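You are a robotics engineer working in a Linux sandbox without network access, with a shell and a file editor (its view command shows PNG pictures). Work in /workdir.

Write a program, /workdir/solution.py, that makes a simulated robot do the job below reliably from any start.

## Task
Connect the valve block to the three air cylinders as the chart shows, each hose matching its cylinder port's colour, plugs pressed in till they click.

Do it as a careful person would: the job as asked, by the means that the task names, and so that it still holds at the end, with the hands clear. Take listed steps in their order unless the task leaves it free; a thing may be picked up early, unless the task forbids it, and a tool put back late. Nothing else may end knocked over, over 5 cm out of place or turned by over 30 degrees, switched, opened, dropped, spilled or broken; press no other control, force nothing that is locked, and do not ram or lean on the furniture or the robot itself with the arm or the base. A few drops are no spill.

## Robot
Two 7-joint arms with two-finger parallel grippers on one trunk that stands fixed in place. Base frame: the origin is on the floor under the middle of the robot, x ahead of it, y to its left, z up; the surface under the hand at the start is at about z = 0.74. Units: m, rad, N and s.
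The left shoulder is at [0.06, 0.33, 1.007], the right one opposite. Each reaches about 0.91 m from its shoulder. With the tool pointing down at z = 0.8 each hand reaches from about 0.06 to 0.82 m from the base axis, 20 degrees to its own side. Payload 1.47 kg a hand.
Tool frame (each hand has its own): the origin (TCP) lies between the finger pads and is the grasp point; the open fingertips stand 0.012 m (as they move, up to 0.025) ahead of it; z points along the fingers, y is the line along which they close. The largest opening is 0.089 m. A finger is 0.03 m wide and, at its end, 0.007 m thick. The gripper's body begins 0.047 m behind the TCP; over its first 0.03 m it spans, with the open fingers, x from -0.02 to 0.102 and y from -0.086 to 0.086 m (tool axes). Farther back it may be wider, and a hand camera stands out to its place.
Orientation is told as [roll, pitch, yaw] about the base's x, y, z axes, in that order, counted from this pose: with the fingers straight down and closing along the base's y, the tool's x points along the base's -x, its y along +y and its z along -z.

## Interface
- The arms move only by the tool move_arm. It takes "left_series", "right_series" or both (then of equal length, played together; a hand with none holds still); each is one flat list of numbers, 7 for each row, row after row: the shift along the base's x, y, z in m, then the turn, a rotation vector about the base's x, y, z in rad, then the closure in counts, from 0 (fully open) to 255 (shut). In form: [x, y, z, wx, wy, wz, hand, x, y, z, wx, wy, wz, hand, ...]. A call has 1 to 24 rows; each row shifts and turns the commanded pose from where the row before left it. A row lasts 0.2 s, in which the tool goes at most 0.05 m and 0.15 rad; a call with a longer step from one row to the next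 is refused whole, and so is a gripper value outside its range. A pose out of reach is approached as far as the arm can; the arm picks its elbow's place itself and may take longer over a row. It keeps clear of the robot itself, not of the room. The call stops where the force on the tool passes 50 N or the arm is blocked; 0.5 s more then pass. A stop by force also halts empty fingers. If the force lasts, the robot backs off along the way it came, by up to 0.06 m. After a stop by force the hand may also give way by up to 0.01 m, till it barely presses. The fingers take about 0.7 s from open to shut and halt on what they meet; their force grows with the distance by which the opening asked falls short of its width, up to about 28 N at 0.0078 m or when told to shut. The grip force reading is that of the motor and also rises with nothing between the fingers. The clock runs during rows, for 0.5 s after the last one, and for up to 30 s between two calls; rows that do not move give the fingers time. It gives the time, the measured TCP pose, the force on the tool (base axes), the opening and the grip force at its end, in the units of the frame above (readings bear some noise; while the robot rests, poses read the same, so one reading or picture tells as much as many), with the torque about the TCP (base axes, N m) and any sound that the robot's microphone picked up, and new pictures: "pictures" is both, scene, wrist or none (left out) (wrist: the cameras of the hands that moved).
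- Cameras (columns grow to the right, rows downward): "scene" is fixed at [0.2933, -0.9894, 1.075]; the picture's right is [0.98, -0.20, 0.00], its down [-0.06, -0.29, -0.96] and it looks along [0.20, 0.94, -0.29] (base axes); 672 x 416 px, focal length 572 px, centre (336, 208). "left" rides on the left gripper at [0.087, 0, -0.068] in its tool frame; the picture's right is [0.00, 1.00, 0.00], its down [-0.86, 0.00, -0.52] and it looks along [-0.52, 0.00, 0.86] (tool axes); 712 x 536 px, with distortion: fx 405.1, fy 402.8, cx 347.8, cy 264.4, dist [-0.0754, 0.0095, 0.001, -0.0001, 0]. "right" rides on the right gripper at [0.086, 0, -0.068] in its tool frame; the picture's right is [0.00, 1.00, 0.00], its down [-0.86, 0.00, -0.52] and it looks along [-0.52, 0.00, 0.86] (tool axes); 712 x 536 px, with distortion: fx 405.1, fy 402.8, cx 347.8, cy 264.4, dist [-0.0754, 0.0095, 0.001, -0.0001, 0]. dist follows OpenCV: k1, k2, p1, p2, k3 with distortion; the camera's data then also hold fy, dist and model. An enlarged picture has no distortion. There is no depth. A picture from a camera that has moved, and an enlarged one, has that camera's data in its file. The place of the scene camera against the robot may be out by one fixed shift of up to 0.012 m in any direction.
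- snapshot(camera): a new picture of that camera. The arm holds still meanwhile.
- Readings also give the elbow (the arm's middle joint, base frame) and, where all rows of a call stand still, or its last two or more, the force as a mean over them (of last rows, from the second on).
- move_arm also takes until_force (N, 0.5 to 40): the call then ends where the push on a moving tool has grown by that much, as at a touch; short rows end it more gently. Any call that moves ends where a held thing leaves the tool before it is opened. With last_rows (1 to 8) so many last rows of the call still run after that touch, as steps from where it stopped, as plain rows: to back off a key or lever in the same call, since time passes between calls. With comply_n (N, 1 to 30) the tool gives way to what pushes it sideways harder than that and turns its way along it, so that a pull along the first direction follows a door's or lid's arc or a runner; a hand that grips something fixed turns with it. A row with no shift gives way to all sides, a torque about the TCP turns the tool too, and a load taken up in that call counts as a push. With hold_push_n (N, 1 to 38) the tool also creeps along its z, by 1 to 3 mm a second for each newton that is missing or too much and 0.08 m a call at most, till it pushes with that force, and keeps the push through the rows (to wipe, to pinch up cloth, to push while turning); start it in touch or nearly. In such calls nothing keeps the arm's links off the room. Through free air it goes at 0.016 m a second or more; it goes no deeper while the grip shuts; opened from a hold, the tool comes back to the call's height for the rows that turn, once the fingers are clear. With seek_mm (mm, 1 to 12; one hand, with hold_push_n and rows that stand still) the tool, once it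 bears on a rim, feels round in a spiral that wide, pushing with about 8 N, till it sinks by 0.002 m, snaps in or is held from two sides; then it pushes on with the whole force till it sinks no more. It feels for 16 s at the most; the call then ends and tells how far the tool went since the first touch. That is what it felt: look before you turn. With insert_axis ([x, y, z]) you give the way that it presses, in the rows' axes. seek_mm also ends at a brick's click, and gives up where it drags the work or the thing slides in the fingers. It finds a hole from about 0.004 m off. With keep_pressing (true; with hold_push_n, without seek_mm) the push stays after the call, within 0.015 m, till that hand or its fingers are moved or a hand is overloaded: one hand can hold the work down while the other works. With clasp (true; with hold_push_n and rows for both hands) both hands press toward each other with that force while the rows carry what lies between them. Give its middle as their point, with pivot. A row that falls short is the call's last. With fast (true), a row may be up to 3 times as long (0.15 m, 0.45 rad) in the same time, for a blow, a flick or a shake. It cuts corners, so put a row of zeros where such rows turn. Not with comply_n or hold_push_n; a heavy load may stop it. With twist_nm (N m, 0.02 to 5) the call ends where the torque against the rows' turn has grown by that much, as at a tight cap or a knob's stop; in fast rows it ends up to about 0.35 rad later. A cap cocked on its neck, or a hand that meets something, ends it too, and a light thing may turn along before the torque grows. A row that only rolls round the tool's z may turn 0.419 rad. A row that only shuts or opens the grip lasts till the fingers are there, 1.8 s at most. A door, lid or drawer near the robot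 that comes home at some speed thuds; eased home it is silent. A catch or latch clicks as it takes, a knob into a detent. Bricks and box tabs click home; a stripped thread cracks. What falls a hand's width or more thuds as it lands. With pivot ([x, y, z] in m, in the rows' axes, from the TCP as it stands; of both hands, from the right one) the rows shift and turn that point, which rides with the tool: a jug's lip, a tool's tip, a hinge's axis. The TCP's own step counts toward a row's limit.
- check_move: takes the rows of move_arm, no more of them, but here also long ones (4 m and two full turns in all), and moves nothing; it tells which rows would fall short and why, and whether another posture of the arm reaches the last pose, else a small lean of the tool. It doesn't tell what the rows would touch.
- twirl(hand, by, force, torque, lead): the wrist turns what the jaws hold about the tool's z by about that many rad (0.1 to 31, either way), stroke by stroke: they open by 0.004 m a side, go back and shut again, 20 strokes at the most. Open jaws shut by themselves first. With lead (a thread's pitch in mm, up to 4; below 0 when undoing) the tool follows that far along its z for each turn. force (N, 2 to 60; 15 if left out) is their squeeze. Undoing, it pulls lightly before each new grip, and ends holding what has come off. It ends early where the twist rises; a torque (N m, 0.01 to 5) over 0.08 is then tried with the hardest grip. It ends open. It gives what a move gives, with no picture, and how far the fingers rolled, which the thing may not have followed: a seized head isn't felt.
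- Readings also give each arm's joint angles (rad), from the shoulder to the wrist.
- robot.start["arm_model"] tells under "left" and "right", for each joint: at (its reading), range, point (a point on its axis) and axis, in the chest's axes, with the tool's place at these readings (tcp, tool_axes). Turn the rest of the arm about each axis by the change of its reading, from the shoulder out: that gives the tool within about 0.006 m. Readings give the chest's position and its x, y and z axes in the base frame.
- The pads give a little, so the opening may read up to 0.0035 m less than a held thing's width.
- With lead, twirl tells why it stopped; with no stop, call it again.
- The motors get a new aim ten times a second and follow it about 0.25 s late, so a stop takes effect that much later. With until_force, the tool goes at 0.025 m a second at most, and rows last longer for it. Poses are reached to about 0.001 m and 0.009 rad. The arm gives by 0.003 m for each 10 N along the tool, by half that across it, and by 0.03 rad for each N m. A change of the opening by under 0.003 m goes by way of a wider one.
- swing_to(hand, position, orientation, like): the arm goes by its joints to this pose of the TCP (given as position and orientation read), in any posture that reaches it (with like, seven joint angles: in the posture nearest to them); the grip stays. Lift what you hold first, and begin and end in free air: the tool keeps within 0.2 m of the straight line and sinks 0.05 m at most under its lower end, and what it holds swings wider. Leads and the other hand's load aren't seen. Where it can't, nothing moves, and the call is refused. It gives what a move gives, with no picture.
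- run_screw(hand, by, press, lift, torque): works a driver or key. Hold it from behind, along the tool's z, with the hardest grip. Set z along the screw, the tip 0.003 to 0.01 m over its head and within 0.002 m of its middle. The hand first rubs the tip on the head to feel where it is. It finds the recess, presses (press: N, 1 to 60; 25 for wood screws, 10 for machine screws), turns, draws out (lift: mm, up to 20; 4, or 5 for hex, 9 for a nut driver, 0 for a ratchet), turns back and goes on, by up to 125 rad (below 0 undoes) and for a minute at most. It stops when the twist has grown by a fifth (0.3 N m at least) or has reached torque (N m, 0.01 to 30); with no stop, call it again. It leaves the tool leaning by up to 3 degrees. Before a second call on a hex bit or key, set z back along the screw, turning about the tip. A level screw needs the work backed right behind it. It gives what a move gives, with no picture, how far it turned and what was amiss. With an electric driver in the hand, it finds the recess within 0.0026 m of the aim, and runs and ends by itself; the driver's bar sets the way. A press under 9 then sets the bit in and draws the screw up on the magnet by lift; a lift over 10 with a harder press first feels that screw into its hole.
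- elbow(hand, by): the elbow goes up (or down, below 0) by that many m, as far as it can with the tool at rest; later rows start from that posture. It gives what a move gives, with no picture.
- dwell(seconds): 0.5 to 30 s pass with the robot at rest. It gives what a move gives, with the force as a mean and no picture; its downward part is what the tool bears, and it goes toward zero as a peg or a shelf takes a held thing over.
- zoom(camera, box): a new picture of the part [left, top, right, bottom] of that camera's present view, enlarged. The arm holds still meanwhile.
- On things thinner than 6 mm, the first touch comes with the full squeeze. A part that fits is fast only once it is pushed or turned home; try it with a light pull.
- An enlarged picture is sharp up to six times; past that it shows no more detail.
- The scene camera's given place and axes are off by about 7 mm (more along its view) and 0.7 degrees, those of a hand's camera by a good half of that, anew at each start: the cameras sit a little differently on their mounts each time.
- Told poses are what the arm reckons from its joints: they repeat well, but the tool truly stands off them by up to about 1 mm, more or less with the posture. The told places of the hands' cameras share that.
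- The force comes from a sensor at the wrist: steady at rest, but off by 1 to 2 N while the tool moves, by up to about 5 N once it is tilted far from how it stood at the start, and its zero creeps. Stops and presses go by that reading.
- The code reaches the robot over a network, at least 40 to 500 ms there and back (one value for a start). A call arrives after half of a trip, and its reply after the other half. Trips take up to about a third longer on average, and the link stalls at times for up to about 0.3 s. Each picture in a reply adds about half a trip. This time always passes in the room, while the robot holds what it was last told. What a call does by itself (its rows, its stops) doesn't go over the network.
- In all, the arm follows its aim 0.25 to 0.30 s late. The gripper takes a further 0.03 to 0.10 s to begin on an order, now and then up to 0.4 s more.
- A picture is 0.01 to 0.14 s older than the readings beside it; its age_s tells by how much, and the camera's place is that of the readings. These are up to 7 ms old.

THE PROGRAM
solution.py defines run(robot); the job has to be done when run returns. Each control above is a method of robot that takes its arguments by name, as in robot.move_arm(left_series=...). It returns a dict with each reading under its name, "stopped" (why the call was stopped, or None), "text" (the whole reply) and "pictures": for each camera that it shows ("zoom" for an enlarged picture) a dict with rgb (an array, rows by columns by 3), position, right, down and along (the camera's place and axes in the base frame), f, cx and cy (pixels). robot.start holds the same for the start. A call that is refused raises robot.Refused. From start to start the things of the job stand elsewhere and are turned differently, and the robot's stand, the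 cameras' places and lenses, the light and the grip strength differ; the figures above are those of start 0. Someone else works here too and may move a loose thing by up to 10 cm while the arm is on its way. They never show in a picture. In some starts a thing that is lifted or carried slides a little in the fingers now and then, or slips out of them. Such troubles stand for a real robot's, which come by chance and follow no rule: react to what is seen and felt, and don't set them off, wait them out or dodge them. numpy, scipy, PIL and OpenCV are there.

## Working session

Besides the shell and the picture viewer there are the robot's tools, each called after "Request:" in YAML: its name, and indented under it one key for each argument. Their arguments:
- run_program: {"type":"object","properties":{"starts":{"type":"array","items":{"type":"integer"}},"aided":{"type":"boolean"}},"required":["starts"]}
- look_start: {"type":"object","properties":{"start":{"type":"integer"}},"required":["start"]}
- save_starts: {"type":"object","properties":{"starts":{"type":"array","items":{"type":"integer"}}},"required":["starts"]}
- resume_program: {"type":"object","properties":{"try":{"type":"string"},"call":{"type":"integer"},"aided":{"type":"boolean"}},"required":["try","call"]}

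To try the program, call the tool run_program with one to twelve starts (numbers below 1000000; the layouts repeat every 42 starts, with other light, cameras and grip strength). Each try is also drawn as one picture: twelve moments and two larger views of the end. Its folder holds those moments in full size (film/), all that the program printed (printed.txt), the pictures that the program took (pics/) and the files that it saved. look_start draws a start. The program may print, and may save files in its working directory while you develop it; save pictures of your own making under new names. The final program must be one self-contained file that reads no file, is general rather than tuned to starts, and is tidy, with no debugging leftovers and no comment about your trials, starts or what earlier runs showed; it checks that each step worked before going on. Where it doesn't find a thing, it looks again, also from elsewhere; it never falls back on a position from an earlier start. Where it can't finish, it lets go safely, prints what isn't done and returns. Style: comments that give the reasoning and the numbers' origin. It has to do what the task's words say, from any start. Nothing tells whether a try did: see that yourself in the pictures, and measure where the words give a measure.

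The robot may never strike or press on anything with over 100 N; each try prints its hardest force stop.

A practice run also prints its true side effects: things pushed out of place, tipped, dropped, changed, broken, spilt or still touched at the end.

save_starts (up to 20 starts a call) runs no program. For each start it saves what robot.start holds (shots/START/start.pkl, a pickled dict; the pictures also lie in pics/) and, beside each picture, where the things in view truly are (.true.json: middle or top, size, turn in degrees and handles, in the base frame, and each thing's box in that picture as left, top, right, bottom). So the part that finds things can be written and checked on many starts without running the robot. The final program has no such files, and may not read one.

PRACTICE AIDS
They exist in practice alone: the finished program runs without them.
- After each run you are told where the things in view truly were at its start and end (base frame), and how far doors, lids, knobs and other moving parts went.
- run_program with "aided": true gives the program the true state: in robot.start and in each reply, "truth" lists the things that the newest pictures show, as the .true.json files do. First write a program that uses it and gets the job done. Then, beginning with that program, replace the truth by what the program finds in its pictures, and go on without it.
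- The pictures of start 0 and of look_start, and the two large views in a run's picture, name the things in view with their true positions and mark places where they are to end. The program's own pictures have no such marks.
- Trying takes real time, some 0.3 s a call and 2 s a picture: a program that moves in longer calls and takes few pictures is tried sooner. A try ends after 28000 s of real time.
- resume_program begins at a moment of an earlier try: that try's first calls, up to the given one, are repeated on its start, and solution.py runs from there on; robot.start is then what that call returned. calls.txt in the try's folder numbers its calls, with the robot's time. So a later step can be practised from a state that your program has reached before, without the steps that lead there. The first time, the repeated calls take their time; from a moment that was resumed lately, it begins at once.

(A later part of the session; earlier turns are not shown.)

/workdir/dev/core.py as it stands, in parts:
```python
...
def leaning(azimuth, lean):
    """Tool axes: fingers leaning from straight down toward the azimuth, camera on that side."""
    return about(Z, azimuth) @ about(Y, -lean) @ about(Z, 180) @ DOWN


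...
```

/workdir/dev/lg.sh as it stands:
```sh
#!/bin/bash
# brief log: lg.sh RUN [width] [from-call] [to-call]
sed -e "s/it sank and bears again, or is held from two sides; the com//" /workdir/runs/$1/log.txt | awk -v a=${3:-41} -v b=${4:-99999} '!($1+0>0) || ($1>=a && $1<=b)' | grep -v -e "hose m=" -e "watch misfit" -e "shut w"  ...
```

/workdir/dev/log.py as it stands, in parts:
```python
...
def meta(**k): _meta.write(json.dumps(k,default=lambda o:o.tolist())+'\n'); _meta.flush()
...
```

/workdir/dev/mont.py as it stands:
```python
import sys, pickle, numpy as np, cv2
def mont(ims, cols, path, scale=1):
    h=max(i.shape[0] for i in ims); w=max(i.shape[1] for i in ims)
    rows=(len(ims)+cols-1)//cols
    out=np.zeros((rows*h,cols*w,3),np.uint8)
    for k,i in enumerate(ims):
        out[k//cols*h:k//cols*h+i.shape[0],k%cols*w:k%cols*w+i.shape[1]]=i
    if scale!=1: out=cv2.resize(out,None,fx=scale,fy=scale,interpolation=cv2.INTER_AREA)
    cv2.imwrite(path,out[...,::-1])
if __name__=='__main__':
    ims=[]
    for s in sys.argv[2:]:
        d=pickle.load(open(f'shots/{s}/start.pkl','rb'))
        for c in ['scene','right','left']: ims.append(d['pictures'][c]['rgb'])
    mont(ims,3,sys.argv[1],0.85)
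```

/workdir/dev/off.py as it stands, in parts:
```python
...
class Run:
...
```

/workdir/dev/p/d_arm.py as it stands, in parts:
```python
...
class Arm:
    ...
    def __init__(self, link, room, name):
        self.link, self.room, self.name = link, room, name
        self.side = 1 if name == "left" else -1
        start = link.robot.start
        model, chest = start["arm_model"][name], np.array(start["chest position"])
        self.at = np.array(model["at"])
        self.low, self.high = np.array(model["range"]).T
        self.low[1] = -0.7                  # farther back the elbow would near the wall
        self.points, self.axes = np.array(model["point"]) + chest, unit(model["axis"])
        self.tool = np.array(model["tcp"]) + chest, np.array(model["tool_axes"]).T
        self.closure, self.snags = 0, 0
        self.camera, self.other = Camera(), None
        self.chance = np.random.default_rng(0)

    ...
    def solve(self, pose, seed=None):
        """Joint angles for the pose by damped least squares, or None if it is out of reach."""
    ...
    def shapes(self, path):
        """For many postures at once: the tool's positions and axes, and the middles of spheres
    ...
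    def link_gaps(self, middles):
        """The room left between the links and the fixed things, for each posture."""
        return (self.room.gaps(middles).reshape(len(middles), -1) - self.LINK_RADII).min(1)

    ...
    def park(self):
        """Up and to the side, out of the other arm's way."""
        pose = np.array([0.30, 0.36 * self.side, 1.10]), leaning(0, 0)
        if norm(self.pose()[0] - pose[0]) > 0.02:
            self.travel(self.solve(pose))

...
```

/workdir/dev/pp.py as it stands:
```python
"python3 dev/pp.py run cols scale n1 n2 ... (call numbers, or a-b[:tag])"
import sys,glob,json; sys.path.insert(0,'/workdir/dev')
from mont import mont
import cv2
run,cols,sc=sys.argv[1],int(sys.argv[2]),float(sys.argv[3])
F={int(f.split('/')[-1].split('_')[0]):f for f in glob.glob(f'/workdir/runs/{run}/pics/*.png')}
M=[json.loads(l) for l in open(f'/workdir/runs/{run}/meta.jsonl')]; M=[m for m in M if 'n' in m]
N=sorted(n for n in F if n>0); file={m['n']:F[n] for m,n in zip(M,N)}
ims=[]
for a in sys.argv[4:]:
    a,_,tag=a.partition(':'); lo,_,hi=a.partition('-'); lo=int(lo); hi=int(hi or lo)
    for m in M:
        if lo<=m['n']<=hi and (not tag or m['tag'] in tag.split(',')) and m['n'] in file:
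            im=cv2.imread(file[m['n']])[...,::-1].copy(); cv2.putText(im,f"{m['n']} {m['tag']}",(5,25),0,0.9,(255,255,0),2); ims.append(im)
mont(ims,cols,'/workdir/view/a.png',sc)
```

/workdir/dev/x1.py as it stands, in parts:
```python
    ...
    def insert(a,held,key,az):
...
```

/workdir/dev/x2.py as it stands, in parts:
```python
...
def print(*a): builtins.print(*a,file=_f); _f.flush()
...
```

Request:
run_program:
  starts: [1,2,4,6,8,10,7,11,22,24,13,31]
  aided: true

```text
start 1: the program ran to its end; ended at 3 s after 2 calls; force stops 0; side effects: none; picture: runs/024_start1/film.png
truly, at the start (base frame, m): blue air hose middle [0.768, 0.353, 0.743]; blue hose plug middle [0.645, 0.318, 0.747], turned -63.0 degrees; blue hose plug middle [0.666, 0.276, 0.747], turned -63.0 degrees; red air hose middle [0.724, -0.061, 0.743]; red hose plug middle [0.612, -0.125, 0.747], turned -50.0 degrees; red hose plug middle [0.643, -0.161, 0.747], turned -50.0 degrees; blue air hose middle [0.611, 0.32, 0.743]; blue hose plug middle [0.483, 0.331, 0.747], turned -84.0 degrees; blue hose plug middle [0.487, 0.284, 0.747], turned -84.0 degrees; blue air hose middle [0.653, 0.548, 0.743]; blue hose plug middle [0.528, 0.518, 0.747], turned -66.0 degrees; blue hose plug middle [0.547, 0.475, 0.747], turned -66.0 degrees; red air hose middle [0.59, -0.164, 0.743]; red hose plug middle [0.478, -0.121, 0.747], turned -58.0 degrees; red hose plug middle [0.502, -0.161, 0.747], turned -58.0 degrees; red air hose middle [0.615, -0.406, 0.743]
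truly, at the end (base frame, m): blue air hose middle [0.768, 0.353, 0.743]; blue hose plug middle [0.645, 0.318, 0.747], turned -63.0 degrees; blue hose plug middle [0.666, 0.276, 0.747], turned -63.0 degrees; red air hose middle [0.724, -0.061, 0.743]; red hose plug middle [0.612, -0.125, 0.747], turned -50.0 degrees; red hose plug middle [0.643, -0.161, 0.747], turned -50.0 degrees; blue air hose middle [0.611, 0.32, 0.743]; blue hose plug middle [0.483, 0.331, 0.747], turned -84.0 degrees; blue hose plug middle [0.487, 0.284, 0.747], turned -84.0 degrees; blue air hose middle [0.653, 0.548, 0.743]; blue hose plug middle [0.528, 0.518, 0.747], turned -66.0 degrees; blue hose plug middle [0.547, 0.475, 0.747], turned -66.0 degrees; red air hose middle [0.59, -0.164, 0.743]; red hose plug middle [0.478, -0.121, 0.747], turned -58.0 degrees; red hose plug middle [0.502, -0.161, 0.747], turned -58.0 degrees; red air hose middle [0.615, -0.406, 0.743]

start 2: the program ran to its end; ended at 3 s after 2 calls; force stops 0; side effects: none; picture: runs/024_start2/film.png
truly, at the start (base frame, m): blue air hose middle [0.807, 0.124, 0.743]; blue hose plug middle [0.687, 0.168, 0.747], turned -99.0 degrees; blue hose plug middle [0.679, 0.122, 0.747], turned -99.0 degrees; red air hose middle [0.765, -0.308, 0.743]; red hose plug middle [0.661, -0.243, 0.747], turned -121.0 degrees; red hose plug middle [0.636, -0.283, 0.747], turned -121.0 degrees; blue air hose middle [0.611, 0.249, 0.744]; blue hose plug middle [0.484, 0.254, 0.747], turned -83.0 degrees; blue hose plug middle [0.49, 0.207, 0.747], turned -83.0 degrees; blue air hose middle [0.684, 0.282, 0.743]; blue hose plug middle [0.558, 0.304, 0.747], turned -89.0 degrees; blue hose plug middle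 [0.558, 0.257, 0.747], turned -89.0 degrees; red air hose middle [0.838, -0.362, 0.744]; red hose plug middle [0.708, -0.346, 0.747], turned -67.0 degrees; red hose plug middle [0.726, -0.389, 0.747], turned -67.0 degrees; red air hose middle [0.619, -0.495, 0.743]
truly, at the end (base frame, m): blue air hose middle [0.807, 0.124, 0.743]; blue hose plug middle [0.687, 0.168, 0.747], turned -99.0 degrees; blue hose plug middle [0.679, 0.122, 0.747], turned -99.0 degrees; red air hose middle [0.765, -0.308, 0.743]; red hose plug middle [0.661, -0.243, 0.747], turned -121.0 degrees; red hose plug middle [0.636, -0.283, 0.747], turned -121.0 degrees; blue air hose middle [0.611, 0.249, 0.744]; blue hose plug middle [0.484, 0.254, 0.747], turned -83.0 degrees; blue hose plug middle [0.49, 0.207, 0.747], turned -83.0 degrees; blue air hose middle [0.684, 0.282, 0.743]; blue hose plug middle [0.558, 0.304, 0.747], turned -89.0 degrees; blue hose plug middle [0.558, 0.257, 0.747], turned -89.0 degrees; red air hose middle [0.838, -0.362, 0.744]; red hose plug middle [0.708, -0.346, 0.747], turned -67.0 degrees; red hose plug middle [0.726, -0.389, 0.747], turned -67.0 degrees; red air hose middle [0.619, -0.495, 0.743]

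start 4: the program ran to its end; ended at 3 s after 2 calls; force stops 0; side effects: none; picture: runs/024_start4/film.png
truly, at the start (base frame, m): blue air hose middle [0.627, 0.366, 0.749]; blue hose plug middle [0.505, 0.334, 0.747], turned -66.0 degrees; blue hose plug middle [0.524, 0.291, 0.747], turned -66.0 degrees; red air hose middle [0.663, -0.065, 0.743]; red hose plug middle [0.533, -0.082, 0.747], turned -60.0 degrees; red hose plug middle [0.556, -0.122, 0.747], turned -60.0 degrees; blue air hose middle [0.72, 0.35, 0.743]; blue hose plug middle [0.613, 0.42, 0.747], turned -112.0 degrees; blue hose plug middle [0.595, 0.376, 0.747], turned -112.0 degrees; blue air hose middle [0.703, 0.591, 0.743]; blue hose plug middle [0.588, 0.533, 0.747], turned -53.0 degrees; blue hose plug middle [0.616, 0.496, 0.747], turned -53.0 degrees; red air hose middle [0.564, -0.216, 0.748]; red hose plug middle [0.452, -0.153, 0.747], turned -109.0 degrees; red hose plug middle [0.437, -0.197, 0.747], turned -107.0 degrees; red air hose middle [0.639, -0.206, 0.743]
truly, at the end (base frame, m): blue air hose middle [0.627, 0.366, 0.749]; blue hose plug middle [0.505, 0.334, 0.747], turned -66.0 degrees; blue hose plug middle [0.524, 0.291, 0.747], turned -66.0 degrees; red air hose middle [0.663, -0.065, 0.743]; red hose plug middle [0.533, -0.082, 0.747], turned -60.0 degrees; red hose plug middle [0.556, -0.122, 0.747], turned -60.0 degrees; blue air hose middle [0.72, 0.35, 0.743]; blue hose plug middle [0.613, 0.42, 0.747], turned -112.0 degrees; blue hose plug middle [0.595, 0.376, 0.747], turned -112.0 degrees; blue air hose middle [0.703, 0.591, 0.743]; blue hose plug middle [0.588, 0.533, 0.747], turned -53.0 degrees; blue hose plug middle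 [0.616, 0.496, 0.747], turned -53.0 degrees; red air hose middle [0.564, -0.216, 0.748]; red hose plug middle [0.452, -0.153, 0.747], turned -109.0 degrees; red hose plug middle [0.437, -0.197, 0.747], turned -107.0 degrees; red air hose middle [0.639, -0.206, 0.743]

start 6: the program ran to its end; ended at 3 s after 2 calls; force stops 0; side effects: none; picture: runs/024_start6/film.png
truly, at the start (base frame, m): blue air hose middle [0.637, 0.276, 0.743]; blue hose plug middle [0.514, 0.314, 0.747], turned -97.0 degrees; blue hose plug middle [0.509, 0.267, 0.747], turned -97.0 degrees; red air hose middle [0.536, -0.174, 0.743]; red hose plug middle [0.428, -0.143, 0.747], turned -118.0 degrees; red hose plug middle [0.406, -0.185, 0.747], turned -118.0 degrees; blue air hose middle [0.497, 0.329, 0.744]; blue hose plug middle [0.419, 0.319, 0.747], turned -125.0 degrees; blue hose plug middle [0.392, 0.28, 0.747], turned -125.0 degrees; blue air hose middle [0.726, 0.475, 0.743]; blue hose plug middle [0.611, 0.532, 0.747], turned -105.0 degrees; blue hose plug middle [0.598, 0.486, 0.747], turned -105.0 degrees; red air hose middle [0.667, -0.194, 0.743]; red hose plug middle [0.539, -0.209, 0.747], turned -72.0 degrees; red hose plug middle [0.554, -0.254, 0.747], turned -72.0 degrees; red air hose middle [0.563, -0.291, 0.743]
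truly, at the end (base frame, m): blue air hose middle [0.637, 0.276, 0.743]; blue hose plug middle [0.514, 0.314, 0.747], turned -97.0 degrees; blue hose plug middle [0.509, 0.267, 0.747], turned -97.0 degrees; red air hose middle [0.536, -0.174, 0.743]; red hose plug middle [0.428, -0.143, 0.747], turned -118.0 degrees; red hose plug middle [0.406, -0.185, 0.747], turned -118.0 degrees; blue air hose middle [0.497, 0.329, 0.744]; blue hose plug middle [0.419, 0.319, 0.747], turned -125.0 degrees; blue hose plug middle [0.392, 0.28, 0.747], turned -125.0 degrees; blue air hose middle [0.726, 0.475, 0.743]; blue hose plug middle [0.611, 0.532, 0.747], turned -105.0 degrees; blue hose plug middle [0.598, 0.486, 0.747], turned -105.0 degrees; red air hose middle [0.667, -0.194, 0.743]; red hose plug middle [0.539, -0.209, 0.747], turned -72.0 degrees; red hose plug middle [0.554, -0.254, 0.747], turned -72.0 degrees; red air hose middle [0.563, -0.291, 0.743]

start 8: the program ran to its end; ended at 3 s after 2 calls; force stops 0; side effects: none; picture: runs/024_start8/film.png
truly, at the start (base frame, m): blue air hose middle [0.736, 0.338, 0.744]; blue hose plug middle [0.622, 0.28, 0.747], turned -52.0 degrees; blue hose plug middle [0.65, 0.243, 0.747], turned -52.0 degrees; red air hose middle [0.697, -0.221, 0.744]; red hose plug middle [0.587, -0.151, 0.747], turned -112.0 degrees; red hose plug middle [0.572, -0.2, 0.747], turned -110.0 degrees; blue air hose middle [0.64, 0.39, 0.743]; blue hose plug middle [0.514, 0.416, 0.747], turned -91.0 degrees; blue hose plug middle [0.513, 0.369, 0.747], turned -91.0 degrees; blue air hose middle [0.797, 0.4, 0.744]; blue hose plug middle [0.702, 0.487, 0.747], turned -122.0 degrees; blue hose plug middle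 [0.678, 0.447, 0.747], turned -123.0 degrees; red air hose middle [0.815, -0.257, 0.744]; red hose plug middle [0.691, -0.213, 0.747], turned -103.0 degrees; red hose plug middle [0.688, -0.294, 0.747], turned -83.0 degrees; red air hose middle [0.683, -0.221, 0.746]
truly, at the end (base frame, m): blue air hose middle [0.736, 0.338, 0.744]; blue hose plug middle [0.622, 0.28, 0.747], turned -52.0 degrees; blue hose plug middle [0.65, 0.243, 0.747], turned -52.0 degrees; red air hose middle [0.697, -0.221, 0.744]; red hose plug middle [0.587, -0.151, 0.747], turned -112.0 degrees; red hose plug middle [0.572, -0.2, 0.747], turned -110.0 degrees; blue air hose middle [0.64, 0.39, 0.743]; blue hose plug middle [0.514, 0.416, 0.747], turned -91.0 degrees; blue hose plug middle [0.513, 0.369, 0.747], turned -91.0 degrees; blue air hose middle [0.797, 0.4, 0.744]; blue hose plug middle [0.702, 0.487, 0.747], turned -122.0 degrees; blue hose plug middle [0.678, 0.447, 0.747], turned -123.0 degrees; red air hose middle [0.815, -0.257, 0.744]; red hose plug middle [0.691, -0.213, 0.747], turned -103.0 degrees; red hose plug middle [0.688, -0.294, 0.747], turned -83.0 degrees; red air hose middle [0.683, -0.221, 0.746]

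start 10: the program ran to its end; ended at 3 s after 2 calls; force stops 0; side effects: none; picture: runs/024_start10/film.png
truly, at the start (base frame, m): blue air hose middle [0.589, 0.275, 0.743]; blue hose plug middle [0.466, 0.311, 0.747], turned -96.0 degrees; blue hose plug middle [0.462, 0.264, 0.747], turned -96.0 degrees; red air hose middle [0.67, -0.119, 0.743]; red hose plug middle [0.541, -0.134, 0.747], turned -70.0 degrees; red hose plug middle [0.557, -0.178, 0.747], turned -70.0 degrees; blue air hose middle [0.686, 0.355, 0.743]; blue hose plug middle [0.558, 0.357, 0.747], turned -81.0 degrees; blue hose plug middle [0.566, 0.311, 0.747], turned -81.0 degrees; blue air hose middle [0.668, 0.428, 0.743]; blue hose plug middle [0.546, 0.467, 0.747], turned -97.0 degrees; blue hose plug middle [0.54, 0.421, 0.747], turned -97.0 degrees; red air hose middle [0.589, -0.266, 0.743]; red hose plug middle [0.476, -0.207, 0.747], turned -107.0 degrees; red hose plug middle [0.462, -0.251, 0.747], turned -107.0 degrees; red air hose middle [0.739, -0.265, 0.744]
truly, at the end (base frame, m): blue air hose middle [0.589, 0.275, 0.743]; blue hose plug middle [0.466, 0.311, 0.747], turned -96.0 degrees; blue hose plug middle [0.462, 0.264, 0.747], turned -96.0 degrees; red air hose middle [0.67, -0.119, 0.743]; red hose plug middle [0.541, -0.134, 0.747], turned -70.0 degrees; red hose plug middle [0.557, -0.178, 0.747], turned -70.0 degrees; blue air hose middle [0.686, 0.355, 0.743]; blue hose plug middle [0.558, 0.357, 0.747], turned -81.0 degrees; blue hose plug middle [0.566, 0.311, 0.747], turned -81.0 degrees; blue air hose middle [0.668, 0.428, 0.743]; blue hose plug middle [0.546, 0.467, 0.747], turned -97.0 degrees; blue hose plug middle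 [0.54, 0.421, 0.747], turned -97.0 degrees; red air hose middle [0.589, -0.266, 0.743]; red hose plug middle [0.476, -0.207, 0.747], turned -107.0 degrees; red hose plug middle [0.462, -0.251, 0.747], turned -107.0 degrees; red air hose middle [0.739, -0.265, 0.744]

start 7: the program ran to its end; ended at 3 s after 2 calls; force stops 0; side effects: none; picture: runs/024_start7/film.png
truly, at the start (base frame, m): blue air hose middle [0.525, 0.075, 0.782]; blue hose plug middle [0.494, 0.174, 0.748], turned -65.0 degrees; blue hose plug middle [0.48, 0.123, 0.747], turned -87.0 degrees; red air hose middle [0.639, -0.208, 0.746]; red hose plug middle [0.523, -0.19, 0.747], turned -106.0 degrees; red hose plug middle [0.51, -0.235, 0.747], turned -106.0 degrees; blue air hose middle [0.65, 0.316, 0.743]; blue hose plug middle [0.523, 0.302, 0.747], turned -73.0 degrees; blue hose plug middle [0.536, 0.257, 0.747], turned -73.0 degrees; blue air hose middle [0.78, 0.485, 0.743]; blue hose plug middle [0.652, 0.495, 0.747], turned -84.0 degrees; blue hose plug middle [0.657, 0.449, 0.747], turned -84.0 degrees; red air hose middle [0.701, -0.208, 0.743]; red hose plug middle [0.577, -0.24, 0.747], turned -65.0 degrees; red hose plug middle [0.597, -0.282, 0.747], turned -65.0 degrees; red air hose middle [0.707, -0.317, 0.743]
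truly, at the end (base frame, m): blue air hose middle [0.525, 0.075, 0.782]; blue hose plug middle [0.494, 0.174, 0.748], turned -65.0 degrees; blue hose plug middle [0.48, 0.123, 0.747], turned -87.0 degrees; red air hose middle [0.639, -0.208, 0.746]; red hose plug middle [0.523, -0.19, 0.747], turned -106.0 degrees; red hose plug middle [0.51, -0.235, 0.747], turned -106.0 degrees; blue air hose middle [0.65, 0.316, 0.743]; blue hose plug middle [0.523, 0.302, 0.747], turned -73.0 degrees; blue hose plug middle [0.536, 0.257, 0.747], turned -73.0 degrees; blue air hose middle [0.78, 0.485, 0.743]; blue hose plug middle [0.652, 0.495, 0.747], turned -84.0 degrees; blue hose plug middle [0.657, 0.449, 0.747], turned -84.0 degrees; red air hose middle [0.701, -0.208, 0.743]; red hose plug middle [0.577, -0.24, 0.747], turned -65.0 degrees; red hose plug middle [0.597, -0.282, 0.747], turned -65.0 degrees; red air hose middle [0.707, -0.317, 0.743]

start 11: the program ran to its end; ended at 3 s after 2 calls; force stops 0; side effects: none; picture: runs/024_start11/film.png
truly, at the start (base frame, m): blue air hose middle [0.747, 0.061, 0.743]; blue hose plug middle [0.641, 0.132, 0.747], turned -113.0 degrees; blue hose plug middle [0.622, 0.089, 0.747], turned -113.0 degrees; red air hose middle [0.547, -0.263, 0.744]; red hose plug middle [0.426, -0.222, 0.747], turned -78.0 degrees; red hose plug middle [0.444, -0.262, 0.747], turned -81.0 degrees; blue air hose middle [0.611, 0.183, 0.743]; blue hose plug middle [0.483, 0.198, 0.747], turned -86.0 degrees; blue hose plug middle [0.487, 0.151, 0.747], turned -86.0 degrees; blue air hose middle [0.588, 0.259, 0.743]; blue hose plug middle [0.472, 0.312, 0.747], turned -104.0 degrees; blue hose plug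 middle [0.46, 0.266, 0.747], turned -104.0 degrees; red air hose middle [0.688, -0.445, 0.743]; red hose plug middle [0.575, -0.383, 0.747], turned -108.0 degrees; red hose plug middle [0.561, -0.428, 0.747], turned -108.0 degrees; red air hose middle [0.741, -0.526, 0.743]
truly, at the end (base frame, m): blue air hose middle [0.747, 0.061, 0.743]; blue hose plug middle [0.641, 0.132, 0.747], turned -113.0 degrees; blue hose plug middle [0.622, 0.089, 0.747], turned -113.0 degrees; red air hose middle [0.547, -0.263, 0.744]; red hose plug middle [0.426, -0.222, 0.747], turned -78.0 degrees; red hose plug middle [0.444, -0.262, 0.747], turned -81.0 degrees; blue air hose middle [0.611, 0.183, 0.743]; blue hose plug middle [0.483, 0.198, 0.747], turned -86.0 degrees; blue hose plug middle [0.487, 0.151, 0.747], turned -86.0 degrees; blue air hose middle [0.588, 0.259, 0.743]; blue hose plug middle [0.472, 0.312, 0.747], turned -104.0 degrees; blue hose plug middle [0.46, 0.266, 0.747], turned -104.0 degrees; red air hose middle [0.688, -0.445, 0.743]; red hose plug middle [0.575, -0.383, 0.747], turned -108.0 degrees; red hose plug middle [0.561, -0.428, 0.747], turned -108.0 degrees; red air hose middle [0.741, -0.526, 0.743]

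start 22: the program ran to its end; ended at 3 s after 2 calls; force stops 0; side effects: none; picture: runs/024_start22/film.png
truly, at the start (base frame, m): blue air hose middle [0.752, 0.363, 0.764]; blue hose plug middle [0.629, 0.349, 0.747], turned -70.0 degrees; blue hose plug middle [0.646, 0.304, 0.747], turned -70.0 degrees; red air hose middle [0.56, -0.087, 0.743]; red hose plug middle [0.432, -0.074, 0.747], turned -85.0 degrees; red hose plug middle [0.436, -0.121, 0.747], turned -85.0 degrees; blue air hose middle [0.613, 0.297, 0.743]; blue hose plug middle [0.486, 0.316, 0.747], turned -88.0 degrees; blue hose plug middle [0.488, 0.27, 0.747], turned -88.0 degrees; blue air hose middle [0.629, 0.487, 0.743]; blue hose plug middle [0.508, 0.53, 0.747], turned -99.0 degrees; blue hose plug middle [0.5, 0.483, 0.747], turned -99.0 degrees; red air hose middle [0.73, -0.225, 0.743]; red hose plug middle [0.61, -0.178, 0.747], turned -101.0 degrees; red hose plug middle [0.601, -0.224, 0.747], turned -101.0 degrees; red air hose middle [0.604, -0.338, 0.743]
truly, at the end (base frame, m): blue air hose middle [0.752, 0.363, 0.764]; blue hose plug middle [0.629, 0.349, 0.747], turned -70.0 degrees; blue hose plug middle [0.646, 0.304, 0.747], turned -70.0 degrees; red air hose middle [0.56, -0.087, 0.743]; red hose plug middle [0.432, -0.074, 0.747], turned -85.0 degrees; red hose plug middle [0.436, -0.121, 0.747], turned -85.0 degrees; blue air hose middle [0.613, 0.297, 0.743]; blue hose plug middle [0.486, 0.316, 0.747], turned -88.0 degrees; blue hose plug middle [0.488, 0.27, 0.747], turned -88.0 degrees; blue air hose middle [0.629, 0.487, 0.743]; blue hose plug middle [0.508, 0.53, 0.747], turned -99.0 degrees; blue hose plug middle [0.5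, 0.483, 0.747], turned -99.0 degrees; red air hose middle [0.73, -0.225, 0.743]; red hose plug middle [0.61, -0.178, 0.747], turned -101.0 degrees; red hose plug middle [0.601, -0.224, 0.747], turned -101.0 degrees; red air hose middle [0.604, -0.338, 0.743]

start 24: the program ran to its end; ended at 3 s after 2 calls; force stops 0; side effects: none; picture: runs/024_start24/film.png
truly, at the start (base frame, m): blue air hose middle [0.407, 0.027, 0.77]; blue hose plug middle [0.343, 0.094, 0.747], turned -95.0 degrees; blue hose plug middle [0.27, 0.021, 0.729], turned -42.0 degrees; red air hose middle [0.494, -0.344, 0.745]; red hose plug middle [0.366, -0.291, 0.747], turned -105.0 degrees; red hose plug middle [0.375, -0.349, 0.747], turned -106.0 degrees; blue air hose middle [0.496, 0.199, 0.743]; blue hose plug middle [0.37, 0.225, 0.747], turned -91.0 degrees; blue hose plug middle [0.369, 0.178, 0.747], turned -91.0 degrees; blue air hose middle [0.544, 0.312, 0.743]; blue hose plug middle [0.416, 0.299, 0.747], turned -73.0 degrees; blue hose plug middle [0.43, 0.254, 0.747], turned -73.0 degrees; red air hose middle [0.573, -0.42, 0.743]; red hose plug middle [0.464, -0.354, 0.747], turned -106.0 degrees; red hose plug middle [0.446, -0.399, 0.747], turned -110.0 degrees; red air hose middle [0.564, -0.54, 0.743]
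truly, at the end (base frame, m): blue air hose middle [0.407, 0.027, 0.77]; blue hose plug middle [0.343, 0.094, 0.747], turned -95.0 degrees; blue hose plug middle [0.27, 0.021, 0.729], turned -42.0 degrees; red air hose middle [0.494, -0.344, 0.745]; red hose plug middle [0.366, -0.291, 0.747], turned -105.0 degrees; red hose plug middle [0.375, -0.349, 0.747], turned -106.0 degrees; blue air hose middle [0.496, 0.199, 0.743]; blue hose plug middle [0.37, 0.225, 0.747], turned -91.0 degrees; blue hose plug middle [0.369, 0.178, 0.747], turned -91.0 degrees; blue air hose middle [0.544, 0.312, 0.743]; blue hose plug middle [0.416, 0.299, 0.747], turned -73.0 degrees; blue hose plug middle [0.43, 0.254, 0.747], turned -73.0 degrees; red air hose middle [0.573, -0.42, 0.743]; red hose plug middle [0.464, -0.354, 0.747], turned -106.0 degrees; red hose plug middle [0.446, -0.399, 0.747], turned -110.0 degrees; red air hose middle [0.564, -0.54, 0.743]

start 13: the program ran to its end; ended at 3 s after 2 calls; force stops 0; side effects: none; picture: runs/024_start13/film.png
truly, at the start (base frame, m): blue air hose middle [0.623, 0.306, 0.743]; blue hose plug middle [0.498, 0.337, 0.747], turned -93.0 degrees; blue hose plug middle [0.496, 0.29, 0.747], turned -93.0 degrees; red air hose middle [0.602, -0.032, 0.769]; red hose plug middle [0.498, 0.019, 0.747], turned -102.0 degrees; red hose plug middle [0.486, -0.029, 0.747], turned -106.0 degrees; blue air hose middle [0.84, 0.368, 0.743]; blue hose plug middle [0.72, 0.403, 0.747], turned -103.0 degrees; blue hose plug middle [0.71, 0.358, 0.747], turned -103.0 degrees; blue air hose middle [0.755, 0.487, 0.743]; blue hose plug middle [0.627, 0.491, 0.747], turned -81.0 degrees; blue hose plug middle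 [0.634, 0.445, 0.747], turned -81.0 degrees; red air hose middle [0.645, -0.141, 0.743]; red hose plug middle [0.521, -0.088, 0.747], turned -107.0 degrees; red hose plug middle [0.522, -0.142, 0.747], turned -104.0 degrees; red air hose middle [0.617, -0.257, 0.743]
truly, at the end (base frame, m): blue air hose middle [0.623, 0.306, 0.743]; blue hose plug middle [0.498, 0.337, 0.747], turned -93.0 degrees; blue hose plug middle [0.496, 0.29, 0.747], turned -93.0 degrees; red air hose middle [0.602, -0.032, 0.769]; red hose plug middle [0.498, 0.019, 0.747], turned -102.0 degrees; red hose plug middle [0.486, -0.029, 0.747], turned -106.0 degrees; blue air hose middle [0.84, 0.368, 0.743]; blue hose plug middle [0.72, 0.403, 0.747], turned -103.0 degrees; blue hose plug middle [0.71, 0.358, 0.747], turned -103.0 degrees; blue air hose middle [0.755, 0.487, 0.743]; blue hose plug middle [0.627, 0.491, 0.747], turned -81.0 degrees; blue hose plug middle [0.634, 0.445, 0.747], turned -81.0 degrees; red air hose middle [0.645, -0.141, 0.743]; red hose plug middle [0.521, -0.088, 0.747], turned -107.0 degrees; red hose plug middle [0.522, -0.142, 0.747], turned -104.0 degrees; red air hose middle [0.617, -0.257, 0.743]

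start 31: the program ran to its end; ended at 3 s after 2 calls; force stops 0; side effects: none; picture: runs/024_start31/film.png
truly, at the start (base frame, m): blue air hose middle [0.548, 0.078, 0.743]; blue hose plug middle [0.44, 0.108, 0.747], turned -119.0 degrees; blue hose plug middle [0.418, 0.067, 0.747], turned -119.0 degrees; red air hose middle [0.591, -0.385, 0.744]; red hose plug middle [0.493, -0.298, 0.747], turned -123.0 degrees; red hose plug middle [0.47, -0.348, 0.747], turned -118.0 degrees; blue air hose middle [0.711, 0.111, 0.743]; blue hose plug middle [0.596, 0.157, 0.747], turned -101.0 degrees; blue hose plug middle [0.587, 0.112, 0.747], turned -101.0 degrees; blue air hose middle [0.544, 0.212, 0.743]; blue hose plug middle [0.435, 0.279, 0.747], turned -111.0 degrees; blue hose plug middle [0.418, 0.235, 0.747], turned -111.0 degrees; red air hose middle [0.531, -0.386, 0.745]; red hose plug middle [0.402, -0.395, 0.747], turned -75.0 degrees; red hose plug middle [0.415, -0.439, 0.747], turned -73.0 degrees; red air hose middle [0.635, -0.614, 0.743]
truly, at the end (base frame, m): blue air hose middle [0.548, 0.078, 0.743]; blue hose plug middle [0.44, 0.108, 0.747], turned -119.0 degrees; blue hose plug middle [0.418, 0.067, 0.747], turned -119.0 degrees; red air hose middle [0.591, -0.385, 0.744]; red hose plug middle [0.493, -0.298, 0.747], turned -123.0 degrees; red hose plug middle [0.47, -0.348, 0.747], turned -118.0 degrees; blue air hose middle [0.711, 0.111, 0.743]; blue hose plug middle [0.596, 0.157, 0.747], turned -101.0 degrees; blue hose plug middle [0.587, 0.112, 0.747], turned -101.0 degrees; blue air hose middle [0.544, 0.212, 0.743]; blue hose plug middle [0.435, 0.279, 0.747], turned -111.0 degrees; blue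 hose plug middle [0.418, 0.235, 0.747], turned -111.0 degrees; red air hose middle [0.531, -0.386, 0.745]; red hose plug middle [0.402, -0.395, 0.747], turned -75.0 degrees; red hose plug middle [0.415, -0.439, 0.747], turned -73.0 degrees; red air hose middle [0.635, -0.614, 0.743]
```

```bash
cd /workdir/dev; cat ../runs/024_start1/log.txt | tail -22 | cut -c1-200
```

```text
                                 for y in (0.05, 0.2, -0.1) for x in (0.52, 0.42)], find_fixture)
                                 ^^^^^^^^^^^^^^^^^^^^^^^^^^^^^^^^^^^^^^^^^^^^^^^^^^^^^^^^^^^^^^^^
  File "solution.py", line 1375, in first_sight
    arm.other.park()
    ~~~~~~~~~~~~~~^^
  File "solution.py", line 596, in park
    self.travel(self.solve(pose))
    ~~~~~~~~~~~^^^^^^^^^^^^^^^^^^
  File "solution.py", line 2072, in travel
    try: return _travel(s,q,*a)
                ~~~~~~~^^^^^^^^
  File "solution.py", line 532, in travel
    for stop in self.route(joints, via, wish):
                ~~~~~~~~~~^^^^^^^^^^^^^^^^^^^
  File "solution.py", line 507, in route
    ends = self.forward(start)[0], self.forward(joints)[0]
                                   ~~~~~~~~~~~~^^^^^^^^
  File "solution.py", line 409, in forward
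    for point, axis, angle in zip(self.points, self.axes, joints - self.at):
                                                          ~~~~~~~^~~~~~~~~
TypeError: unsupported operand type(s) for -: 'NoneType' and 'float'
```

```bash
cd /workdir/dev; sed -i 's/self.low\[1\] = -0.7 /self.low[1] = -0.85/; s/np.array(\[0.30, 0.36 \* self.side, 1.10\])/np.array([0.31, 0.33 * self.side, 1.10])/' p/d_arm.py; grep -n "low\[1\]" p/d_arm.py; ./mk.sh 70; python3 - <<'E'
import sys; sys.path.insert(0,'/workdir/dev')
from off import *
for run in ('023_start11','023_start24','023_start22','023_start7','022_start31'):
    R=Run(run)
    for a in R.arm.values():
        q=a.solve((np.array([.31,.33*a.side,1.1]),leaning(0,0))); print(run,a.name,q.round(2),a.link_gaps(a.shapes(q)[2]).round(3),a.points[0].round(3))
E
```

```text
36:        self.low[1] = -0.85                 # farther back the elbow would near the wall
1959 core.pyTraceback (most recent call last):
  File "<stdin>", line 6, in <module>
AttributeError: 'NoneType' object has no attribute 'round'
```

```bash
cd /workdir/dev; python3 - <<'E'
import sys; sys.path.insert(0,'/workdir/dev')
from off import *
R=Run('023_start11')
for a in R.arm.values():
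    print(a.low,a.high); a.low[1]=-2
    for x,z in ((.31,1.1),(.34,1.1),(.38,1.1),(.42,1.1),(.38,1.05)):
        q=a.solve((np.array([x,.33*a.side,z]),leaning(0,0))); print(a.name,x,z,q.round(2),a.link_gaps(a.shapes(q)[2]).round(3),a.points[0].round(3))
import glob
Q=[]
for d in glob.glob('/workdir/runs/02[23]_*'):
    for l in open(d+'/meta.jsonl'):
        m=json.loads(l)
        if 'swing' in m: Q.append(m['swing']['like'][1])
print(np.histogram(Q,[-2,-1.5,-1.2,-1,-.9,-.8,-.7,-.6,-.4,0,3]))
E
```

```text
[-3.0543 -0.85   -3.0543 -0.0524 -3.0543 -1.6581 -3.0543] [3.0543 2.0595 3.0543 3.1591 3.0543 3.1067 3.0543]
left 0.31 1.1 [ 0.   -0.77  0.    2.29 -0.    1.61 -0.  ] [0.024] [0.06  0.33  1.007]
left 0.34 1.1 [ 0.   -0.66  0.    2.24 -0.    1.57 -0.  ] [0.024] [0.06  0.33  1.007]
left 0.38 1.1 [ 0.   -0.53  0.    2.15 -0.    1.52 -0.  ] [0.024] [0.06  0.33  1.007]
left 0.42 1.1 [ 0.   -0.39  0.    2.05 -0.    1.49 -0.  ] [0.024] [0.06  0.33  1.007]
left 0.38 1.05 [ 0.   -0.55  0.    2.3  -0.    1.38 -0.  ] [0.024] [0.06  0.33  1.007]
[-3.0543 -0.85   -3.0543 -0.0524 -3.0543 -1.6581 -3.0543] [3.0543 2.0595 3.0543 3.1591 3.0543 3.1067 3.0543]
right 0.31 1.1 [-0.   -0.77 -0.    2.29 -0.    1.61 -0.  ] [0.421] [ 0.06  -0.33   1.007]
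right 0.34 1.1 [-0.   -0.66 -0.    2.24 -0.    1.57 -0.  ] [0.421] [ 0.06  -0.33   1.007]
right 0.38 1.1 [-0.   -0.53 -0.    2.15 -0.    1.52 -0.  ] [0.421] [ 0.06  -0.33   1.007]
right 0.42 1.1 [-0.   -0.39 -0.    2.05 -0.    1.49 -0.  ] [0.421] [ 0.06  -0.33   1.007]
right 0.38 1.05 [-0.   -0.55 -0.    2.3  -0.    1.38 -0.  ] [0.409] [ 0.06  -0.33   1.007]
(array([   6,   24,   37,   22,   27,  169,   49,   92,  483, 1867]), array([-2. , -1.5, -1.2, -1. , -0.9, -0.8, -0.7, -0.6, -0.4,  0. ,  3. ]))
```

```bash
cd /workdir/dev; sed -i 's/self.low\[1\] = -0.85 /self.low[1] = -1.0  /' p/d_arm.py; ./mk.sh 8; python3 - <<'E'
import sys; sys.path.insert(0,'/workdir/dev')
from off import *
R=Run('023_start11')
for a in R.arm.values(): print(a.solve((np.array([.31,.33*a.side,1.1]),leaning(0,0))))
E
```

```text
1959 core.py
[ 0.0001 -0.765   0.      2.2926 -0.0001  1.6142 -0.    ]
[-0.0001 -0.7651 -0.      2.2925 -0.0001  1.6143 -0.0002]
```

Request:
run_program:
  starts: [11,7]
  aided: true

```text
start 11: the program ran to its end; ended at 515 s after 231 calls; force stops 0; side effects: none; picture: runs/025_start11/film.png
truly, at the start (base frame, m): blue air hose middle [0.747, 0.061, 0.743]; blue hose plug middle [0.641, 0.132, 0.747], turned -113.0 degrees; blue hose plug middle [0.622, 0.089, 0.747], turned -113.0 degrees; red air hose middle [0.547, -0.263, 0.744]; red hose plug middle [0.426, -0.222, 0.747], turned -78.0 degrees; red hose plug middle [0.444, -0.262, 0.747], turned -81.0 degrees; blue air hose middle [0.611, 0.183, 0.743]; blue hose plug middle [0.483, 0.198, 0.747], turned -86.0 degrees; blue hose plug middle [0.487, 0.151, 0.747], turned -86.0 degrees; blue air hose middle [0.588, 0.259, 0.743]; blue hose plug middle [0.472,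 0.312, 0.747], turned -104.0 degrees; blue hose plug middle [0.46, 0.266, 0.747], turned -104.0 degrees; red air hose middle [0.688, -0.445, 0.743]; red hose plug middle [0.575, -0.383, 0.747], turned -108.0 degrees; red hose plug middle [0.561, -0.428, 0.747], turned -108.0 degrees; red air hose middle [0.741, -0.526, 0.743]
truly, at the end (base frame, m): blue air hose middle [0.747, 0.06, 0.743]; blue hose plug middle [0.64, 0.131, 0.747], turned -113.0 degrees; blue hose plug middle [0.622, 0.089, 0.747], turned -113.0 degrees; red air hose middle [0.624, 0.001, 0.861]; red hose plug middle [0.528, -0.042, 0.787], turned -76.0 degrees; red hose plug middle [0.7, -0.01, 0.787], turned -58.0 degrees; blue air hose middle [0.596, -0.001, 0.783]; blue hose plug middle [0.675, 0.162, 0.748], turned -23.0 degrees; blue hose plug middle [0.528, -0.084, 0.787], turned -79.0 degrees; blue air hose middle [0.589, 0.259, 0.743]; blue hose plug middle [0.472, 0.312, 0.747], turned -104.0 degrees; blue hose plug middle [0.46, 0.266, 0.747], turned -103.0 degrees; red air hose middle [0.688, -0.445, 0.743]; red hose plug middle [0.575, -0.383, 0.747], turned -109.0 degrees; red hose plug middle [0.561, -0.428, 0.747], turned -108.0 degrees; red air hose middle [0.741, -0.526, 0.743]

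start 7: the program ran to its end; ended at 319 s after 166 calls; force stops 0; side effects: air hose red0 is still touched; picture: runs/025_start7/film.png
truly, at the start (base frame, m): blue air hose middle [0.525, 0.075, 0.782]; blue hose plug middle [0.494, 0.174, 0.748], turned -65.0 degrees; blue hose plug middle [0.48, 0.123, 0.747], turned -87.0 degrees; red air hose middle [0.639, -0.208, 0.746]; red hose plug middle [0.523, -0.19, 0.747], turned -106.0 degrees; red hose plug middle [0.51, -0.235, 0.747], turned -106.0 degrees; blue air hose middle [0.65, 0.316, 0.743]; blue hose plug middle [0.523, 0.302, 0.747], turned -73.0 degrees; blue hose plug middle [0.536, 0.257, 0.747], turned -73.0 degrees; blue air hose middle [0.78, 0.485, 0.743]; blue hose plug middle [0.652, 0.495, 0.747], turned -84.0 degrees; blue hose plug middle [0.657, 0.449, 0.747], turned -84.0 degrees; red air hose middle [0.701, -0.208, 0.743]; red hose plug middle [0.577, -0.24, 0.747], turned -65.0 degrees; red hose plug middle [0.597, -0.282, 0.747], turned -65.0 degrees; red air hose middle [0.707, -0.317, 0.743]
truly, at the end (base frame, m): blue air hose middle [0.522, 0.072, 0.782]; blue hose plug middle [0.494, 0.174, 0.749], turned -67.0 degrees; blue hose plug middle [0.48, 0.123, 0.747], turned -87.0 degrees; red air hose middle [0.604, 0.153, 0.866]; red hose plug middle [0.576, 0.108, 0.788], turned -99.0 degrees; red hose plug middle [0.749, 0.14, 0.787], turned -76.0 degrees; blue air hose middle [0.65, 0.316, 0.743]; blue hose plug middle [0.523, 0.302, 0.747], turned -73.0 degrees; blue hose plug middle [0.536, 0.257, 0.747], turned -73.0 degrees; blue air hose middle [0.78, 0.485, 0.743]; blue hose plug middle [0.652, 0.495, 0.747], turned -84.0 degrees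; blue hose plug middle [0.657, 0.449, 0.747], turned -84.0 degrees; red air hose middle [0.702, -0.202, 0.743]; red hose plug middle [0.579, -0.234, 0.747], turned -62.0 degrees; red hose plug middle [0.599, -0.283, 0.747], turned -67.0 degrees; red air hose middle [0.707, -0.317, 0.743]
```

```bash
cd /workdir/dev; for r in 11 7; do ./lg.sh 025_start$r 170 | sed 's/ | .*//' | grep -v -e felt -e look; done
```

```text
 42 75.3 [-3. -0.9 2.5 1.7 -7. 0.9 0.4 -1.2 -0.5 0.6 -0. 0.1 -0.1 -1.9]
 42 75.3 [-3.5 0. 1.3 10.2 4.9 -1.7 -1.2 -1.3 -0.2 -0.2 -0. -1.2 0. -3. ]
 42 75.3 [(red, (valve, 1), (red, 0)), (blue, (valve, 2), (blue, 2)), (red, (valve, 5), (red, 1)), (blue, (valve, 0), (blue, 1)), (red, (red, 2), (valve, 4)), (blue, (blu
 67 128.2 connect (6, (valve, 1))
 67 128.2 take_plug (right, < [ 0.433 -0.221 0.747] [-0.98 -0.21 -0. ] 0.65>, angle 62)
 84 202.9 press_in ((valve, 1), 10)
 96 221.1 PRESS right True depth 14.0 off along -0.3 across -0.8 Fend [1.8 1.7 1.5]
 118 266.5 free end [(valve, 1)] [([0.11, -0.27, 0.75], [0.1, -1.0, -0.2])]
 118 266.5 connect (1, (red, 0))
 118 266.5 take_plug (right, < [ 0.64 -0.376 0.75 ] [ 0.09 -0.97 -0.24] 0.63>, angle 56)
 136 333.8 press_in ((red, 0), 40)
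 146 353.5 PRESS right False depth 1.8 off along -3.1 across -0.7 Fend [ 3.2 0.9 -2. ]
 155 363.0 PRESS right False depth 0.1 off along -1.0 across 2.8 Fend [0.7 0.9 2.6]
 169 378.1 PRESS right True depth 14.4 off along -1.0 across -1.1 Fend [3.7 2.1 3.3]
 175 389.9 connect (6, (valve, 2))
 175 389.9 take_plug (left, < [0.494 0.151 0.747] [-1. -0.08 -0. ] 0.74>, angle 56)
 195 460.1 press_in ((valve, 2), 10)
 208 478.8 PRESS left True depth 15.2 off along -0.8 across 0.3 Fend [ 2.4 -2.3 2. ]
 231 513.9 free end [(valve, 2)] [([0.14, 0.26, 0.75], [0.6, 0.8, -0.3])]
 231 513.9 ENOUGH real 809 s
 44 65.3 [-5.9 -0.3 4.5 4.4 -2.6 1.3 -0.4 -3.1 -0.2 0.7 0.3 0.2 0. -2.4]
 44 65.3 [-9.2 0.2 5.7 2. -0.1 4.6 1.6 -0.9 -0.6 -0.8 -0.3 -0.1 0.1 -2.1]
 44 65.3 [(red, (valve, 1), (red, 0)), (blue, (valve, 2), (blue, 2)), (red, (valve, 5), (red, 1)), (blue, (valve, 0), (blue, 1)), (red, (red, 2), (valve, 4)), (blue, (blu
 69 107.4 connect (6, (valve, 1))
 69 107.4 take_plug (right, < [ 0.53 -0.191 0.747] [-0.96 0.27 -0. ] 0.60>, angle 56)
 85 172.2 press_in ((valve, 1), -10)
 98 188.1 PRESS right True depth 13.6 off along -0.0 across 0.5 Fend [3.1 2.2 2.5]
 121 220.1 free end [(valve, 1)] [([0.07, -0.25, 0.75], [-0.4, -0.9, -0.0])]
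 121 220.1 connect (1, (red, 0))
 121 220.1 take_plug (right, < [ 0.653 -0.202 0.747] [-0.39 -0.92 -0. ] 0.71>, angle 68)
 138 277.6 press_in ((red, 0), 0)
 156 301.2 PRESS right True depth 13.7 off along 0.3 across 0.4 Fend [6.9 4.4 3.7]
 160 308.6 STOP move_arm stopped in row 5 (right hand): F changed by as much as was asked [] [3.7, 2.6, -5.5]
 161 310.0 STOP move_arm stopped in row 1 (right hand): F changed by as much as was asked [] [4.3, 2.8, -6.0]
 162 310.0 connect (6, (valve, 2))
 162 310.0 take_plug (left, < [0.488 0.124 0.747] [-1. -0.04 -0. ] 0.81>, angle 68)
 163 313.8 STOP move_arm stopped in row 2 (right hand): F changed by as much as was asked [] [4.6, 3.1, -6.9]
 165 317.8 STOP move_arm stopped in row 2 (right hand): F changed by as much as was asked [] [5.1, 3.1, -7.9]
 166 319.1 ENOUGH real 553 s
```

```bash
cd /workdir/dev; awk '$1>=121' ../runs/025_start7/log.txt | grep -v "hose m" | cut -c1-200; python3 pp.py 025_start7 3 0.8 138-166
```

```text
 121  220.1      free end [('valve', 1)] [([0.07, -0.25, 0.75], [-0.4, -0.9, -0.0])]
 121  220.1      rises v1:-0.5/0.8
 121  220.1    connect (1, ('red', 0))
 121  220.1     take_plug ('right', '< [ 0.653 -0.202  0.747] [-0.39 -0.92 -0.  ] 0.71>', 'angle 68', array([ 0.3,  0.9, -0. ,  1.2, -0.3,  1.4, -0.8]))
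 125  239.2        felt right 19s 0.02/1/0 0.03/1/1
 126  239.2        refit [-0.1 -0.2 -0.6] 0.60 0.29 err [0.5 0.8 0.1] tilt 90/88
 129  243.3        shut w 0.0139 F [-0.5  1.3  0.7]
 130  246.0       held [-29.1  -0.   36.1] [-0.93  0.    0.37] w 0.0139
 138  277.6       felt right 32s 0.02/1/1 0.03/2/1 0.06/1/1 0.09/2/1 0.10/1/1 0.16/2/1 0.32/5/1
 138  277.6     press_in (('red', 0), 0, array([ 1. ,  0.7, -0.2,  1.6, -1.7,  0.7,  2.2]))
 143  289.5         watch misfit 1.24 sight [-0.39 -0.76 -0.53] 0.22
 143  289.5        measured d [2.3 0.  1.4] dpitch 9.2 err [-0.   0.9 -0.5] tilt 9/9
 145  290.9         watch misfit 1.30 sight [-0.39 -0.76 -0.53] 0.22
 145  290.9        measured d [1.3 0.  0.4] dpitch 0.6 err [ 0.3  1.3 -0.1] tilt 0/0
 156  301.2        PRESS right True depth 13.7 off along 0.3 across 0.4 Fend [6.9 4.4 3.7] | 4/1 5/2 9/2 10/5 10/6 11/8 12/10 12/12 16/11S 16/4
 157  301.2      let_go 
 160  308.6      STOP move_arm stopped in row 5 (right hand): the force on the tool changed by as much as was asked; the commanded pose now lies on the row's line, as far along as the tool got [] [3.7
 161  310.0      STOP move_arm stopped in row 1 (right hand): the force on the tool changed by as much as was asked; the commanded pose now lies on the row's line, as far along as the tool got [] [4.3
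 162  310.0    connect (6, ('valve', 2))
 162  310.0     take_plug ('left', '< [0.488 0.124 0.747] [-1.   -0.04 -0.  ] 0.81>', 'angle 68', array([0.4, 0.5, 0. , 1.8, 0.2, 1.2, 0.3]))
 163  313.8      STOP move_arm stopped in row 2 (right hand): the force on the tool changed by as much as was asked; the commanded pose now lies on the row's line, as far along as the tool got [] [4.6
 164  314.9        travel: the right hand is held back by a hose [0.06 0.09 0.87] to [-0.27 -0.38  1.1 ]
 164  314.9        felt right 5s 0.25/111/1
 164  314.9    TROUBLE the right hand is held back by a hose
 164  314.9    look blue
 165  317.8     STOP move_arm stopped in row 2 (right hand): the force on the tool changed by as much as was asked; the commanded pose now lies on the row's line, as far along as the tool got [] [5.1,
 166  319.1       travel: the right hand is held back by a hose [0.06 0.09 0.87] to [-0.27 -0.38  1.1 ]
 166  319.1       felt right 4s 0.22/94/2
 166  319.1    TROUBLE the right hand is held back by a hose
 166  319.1   ENOUGH real 553 s
```

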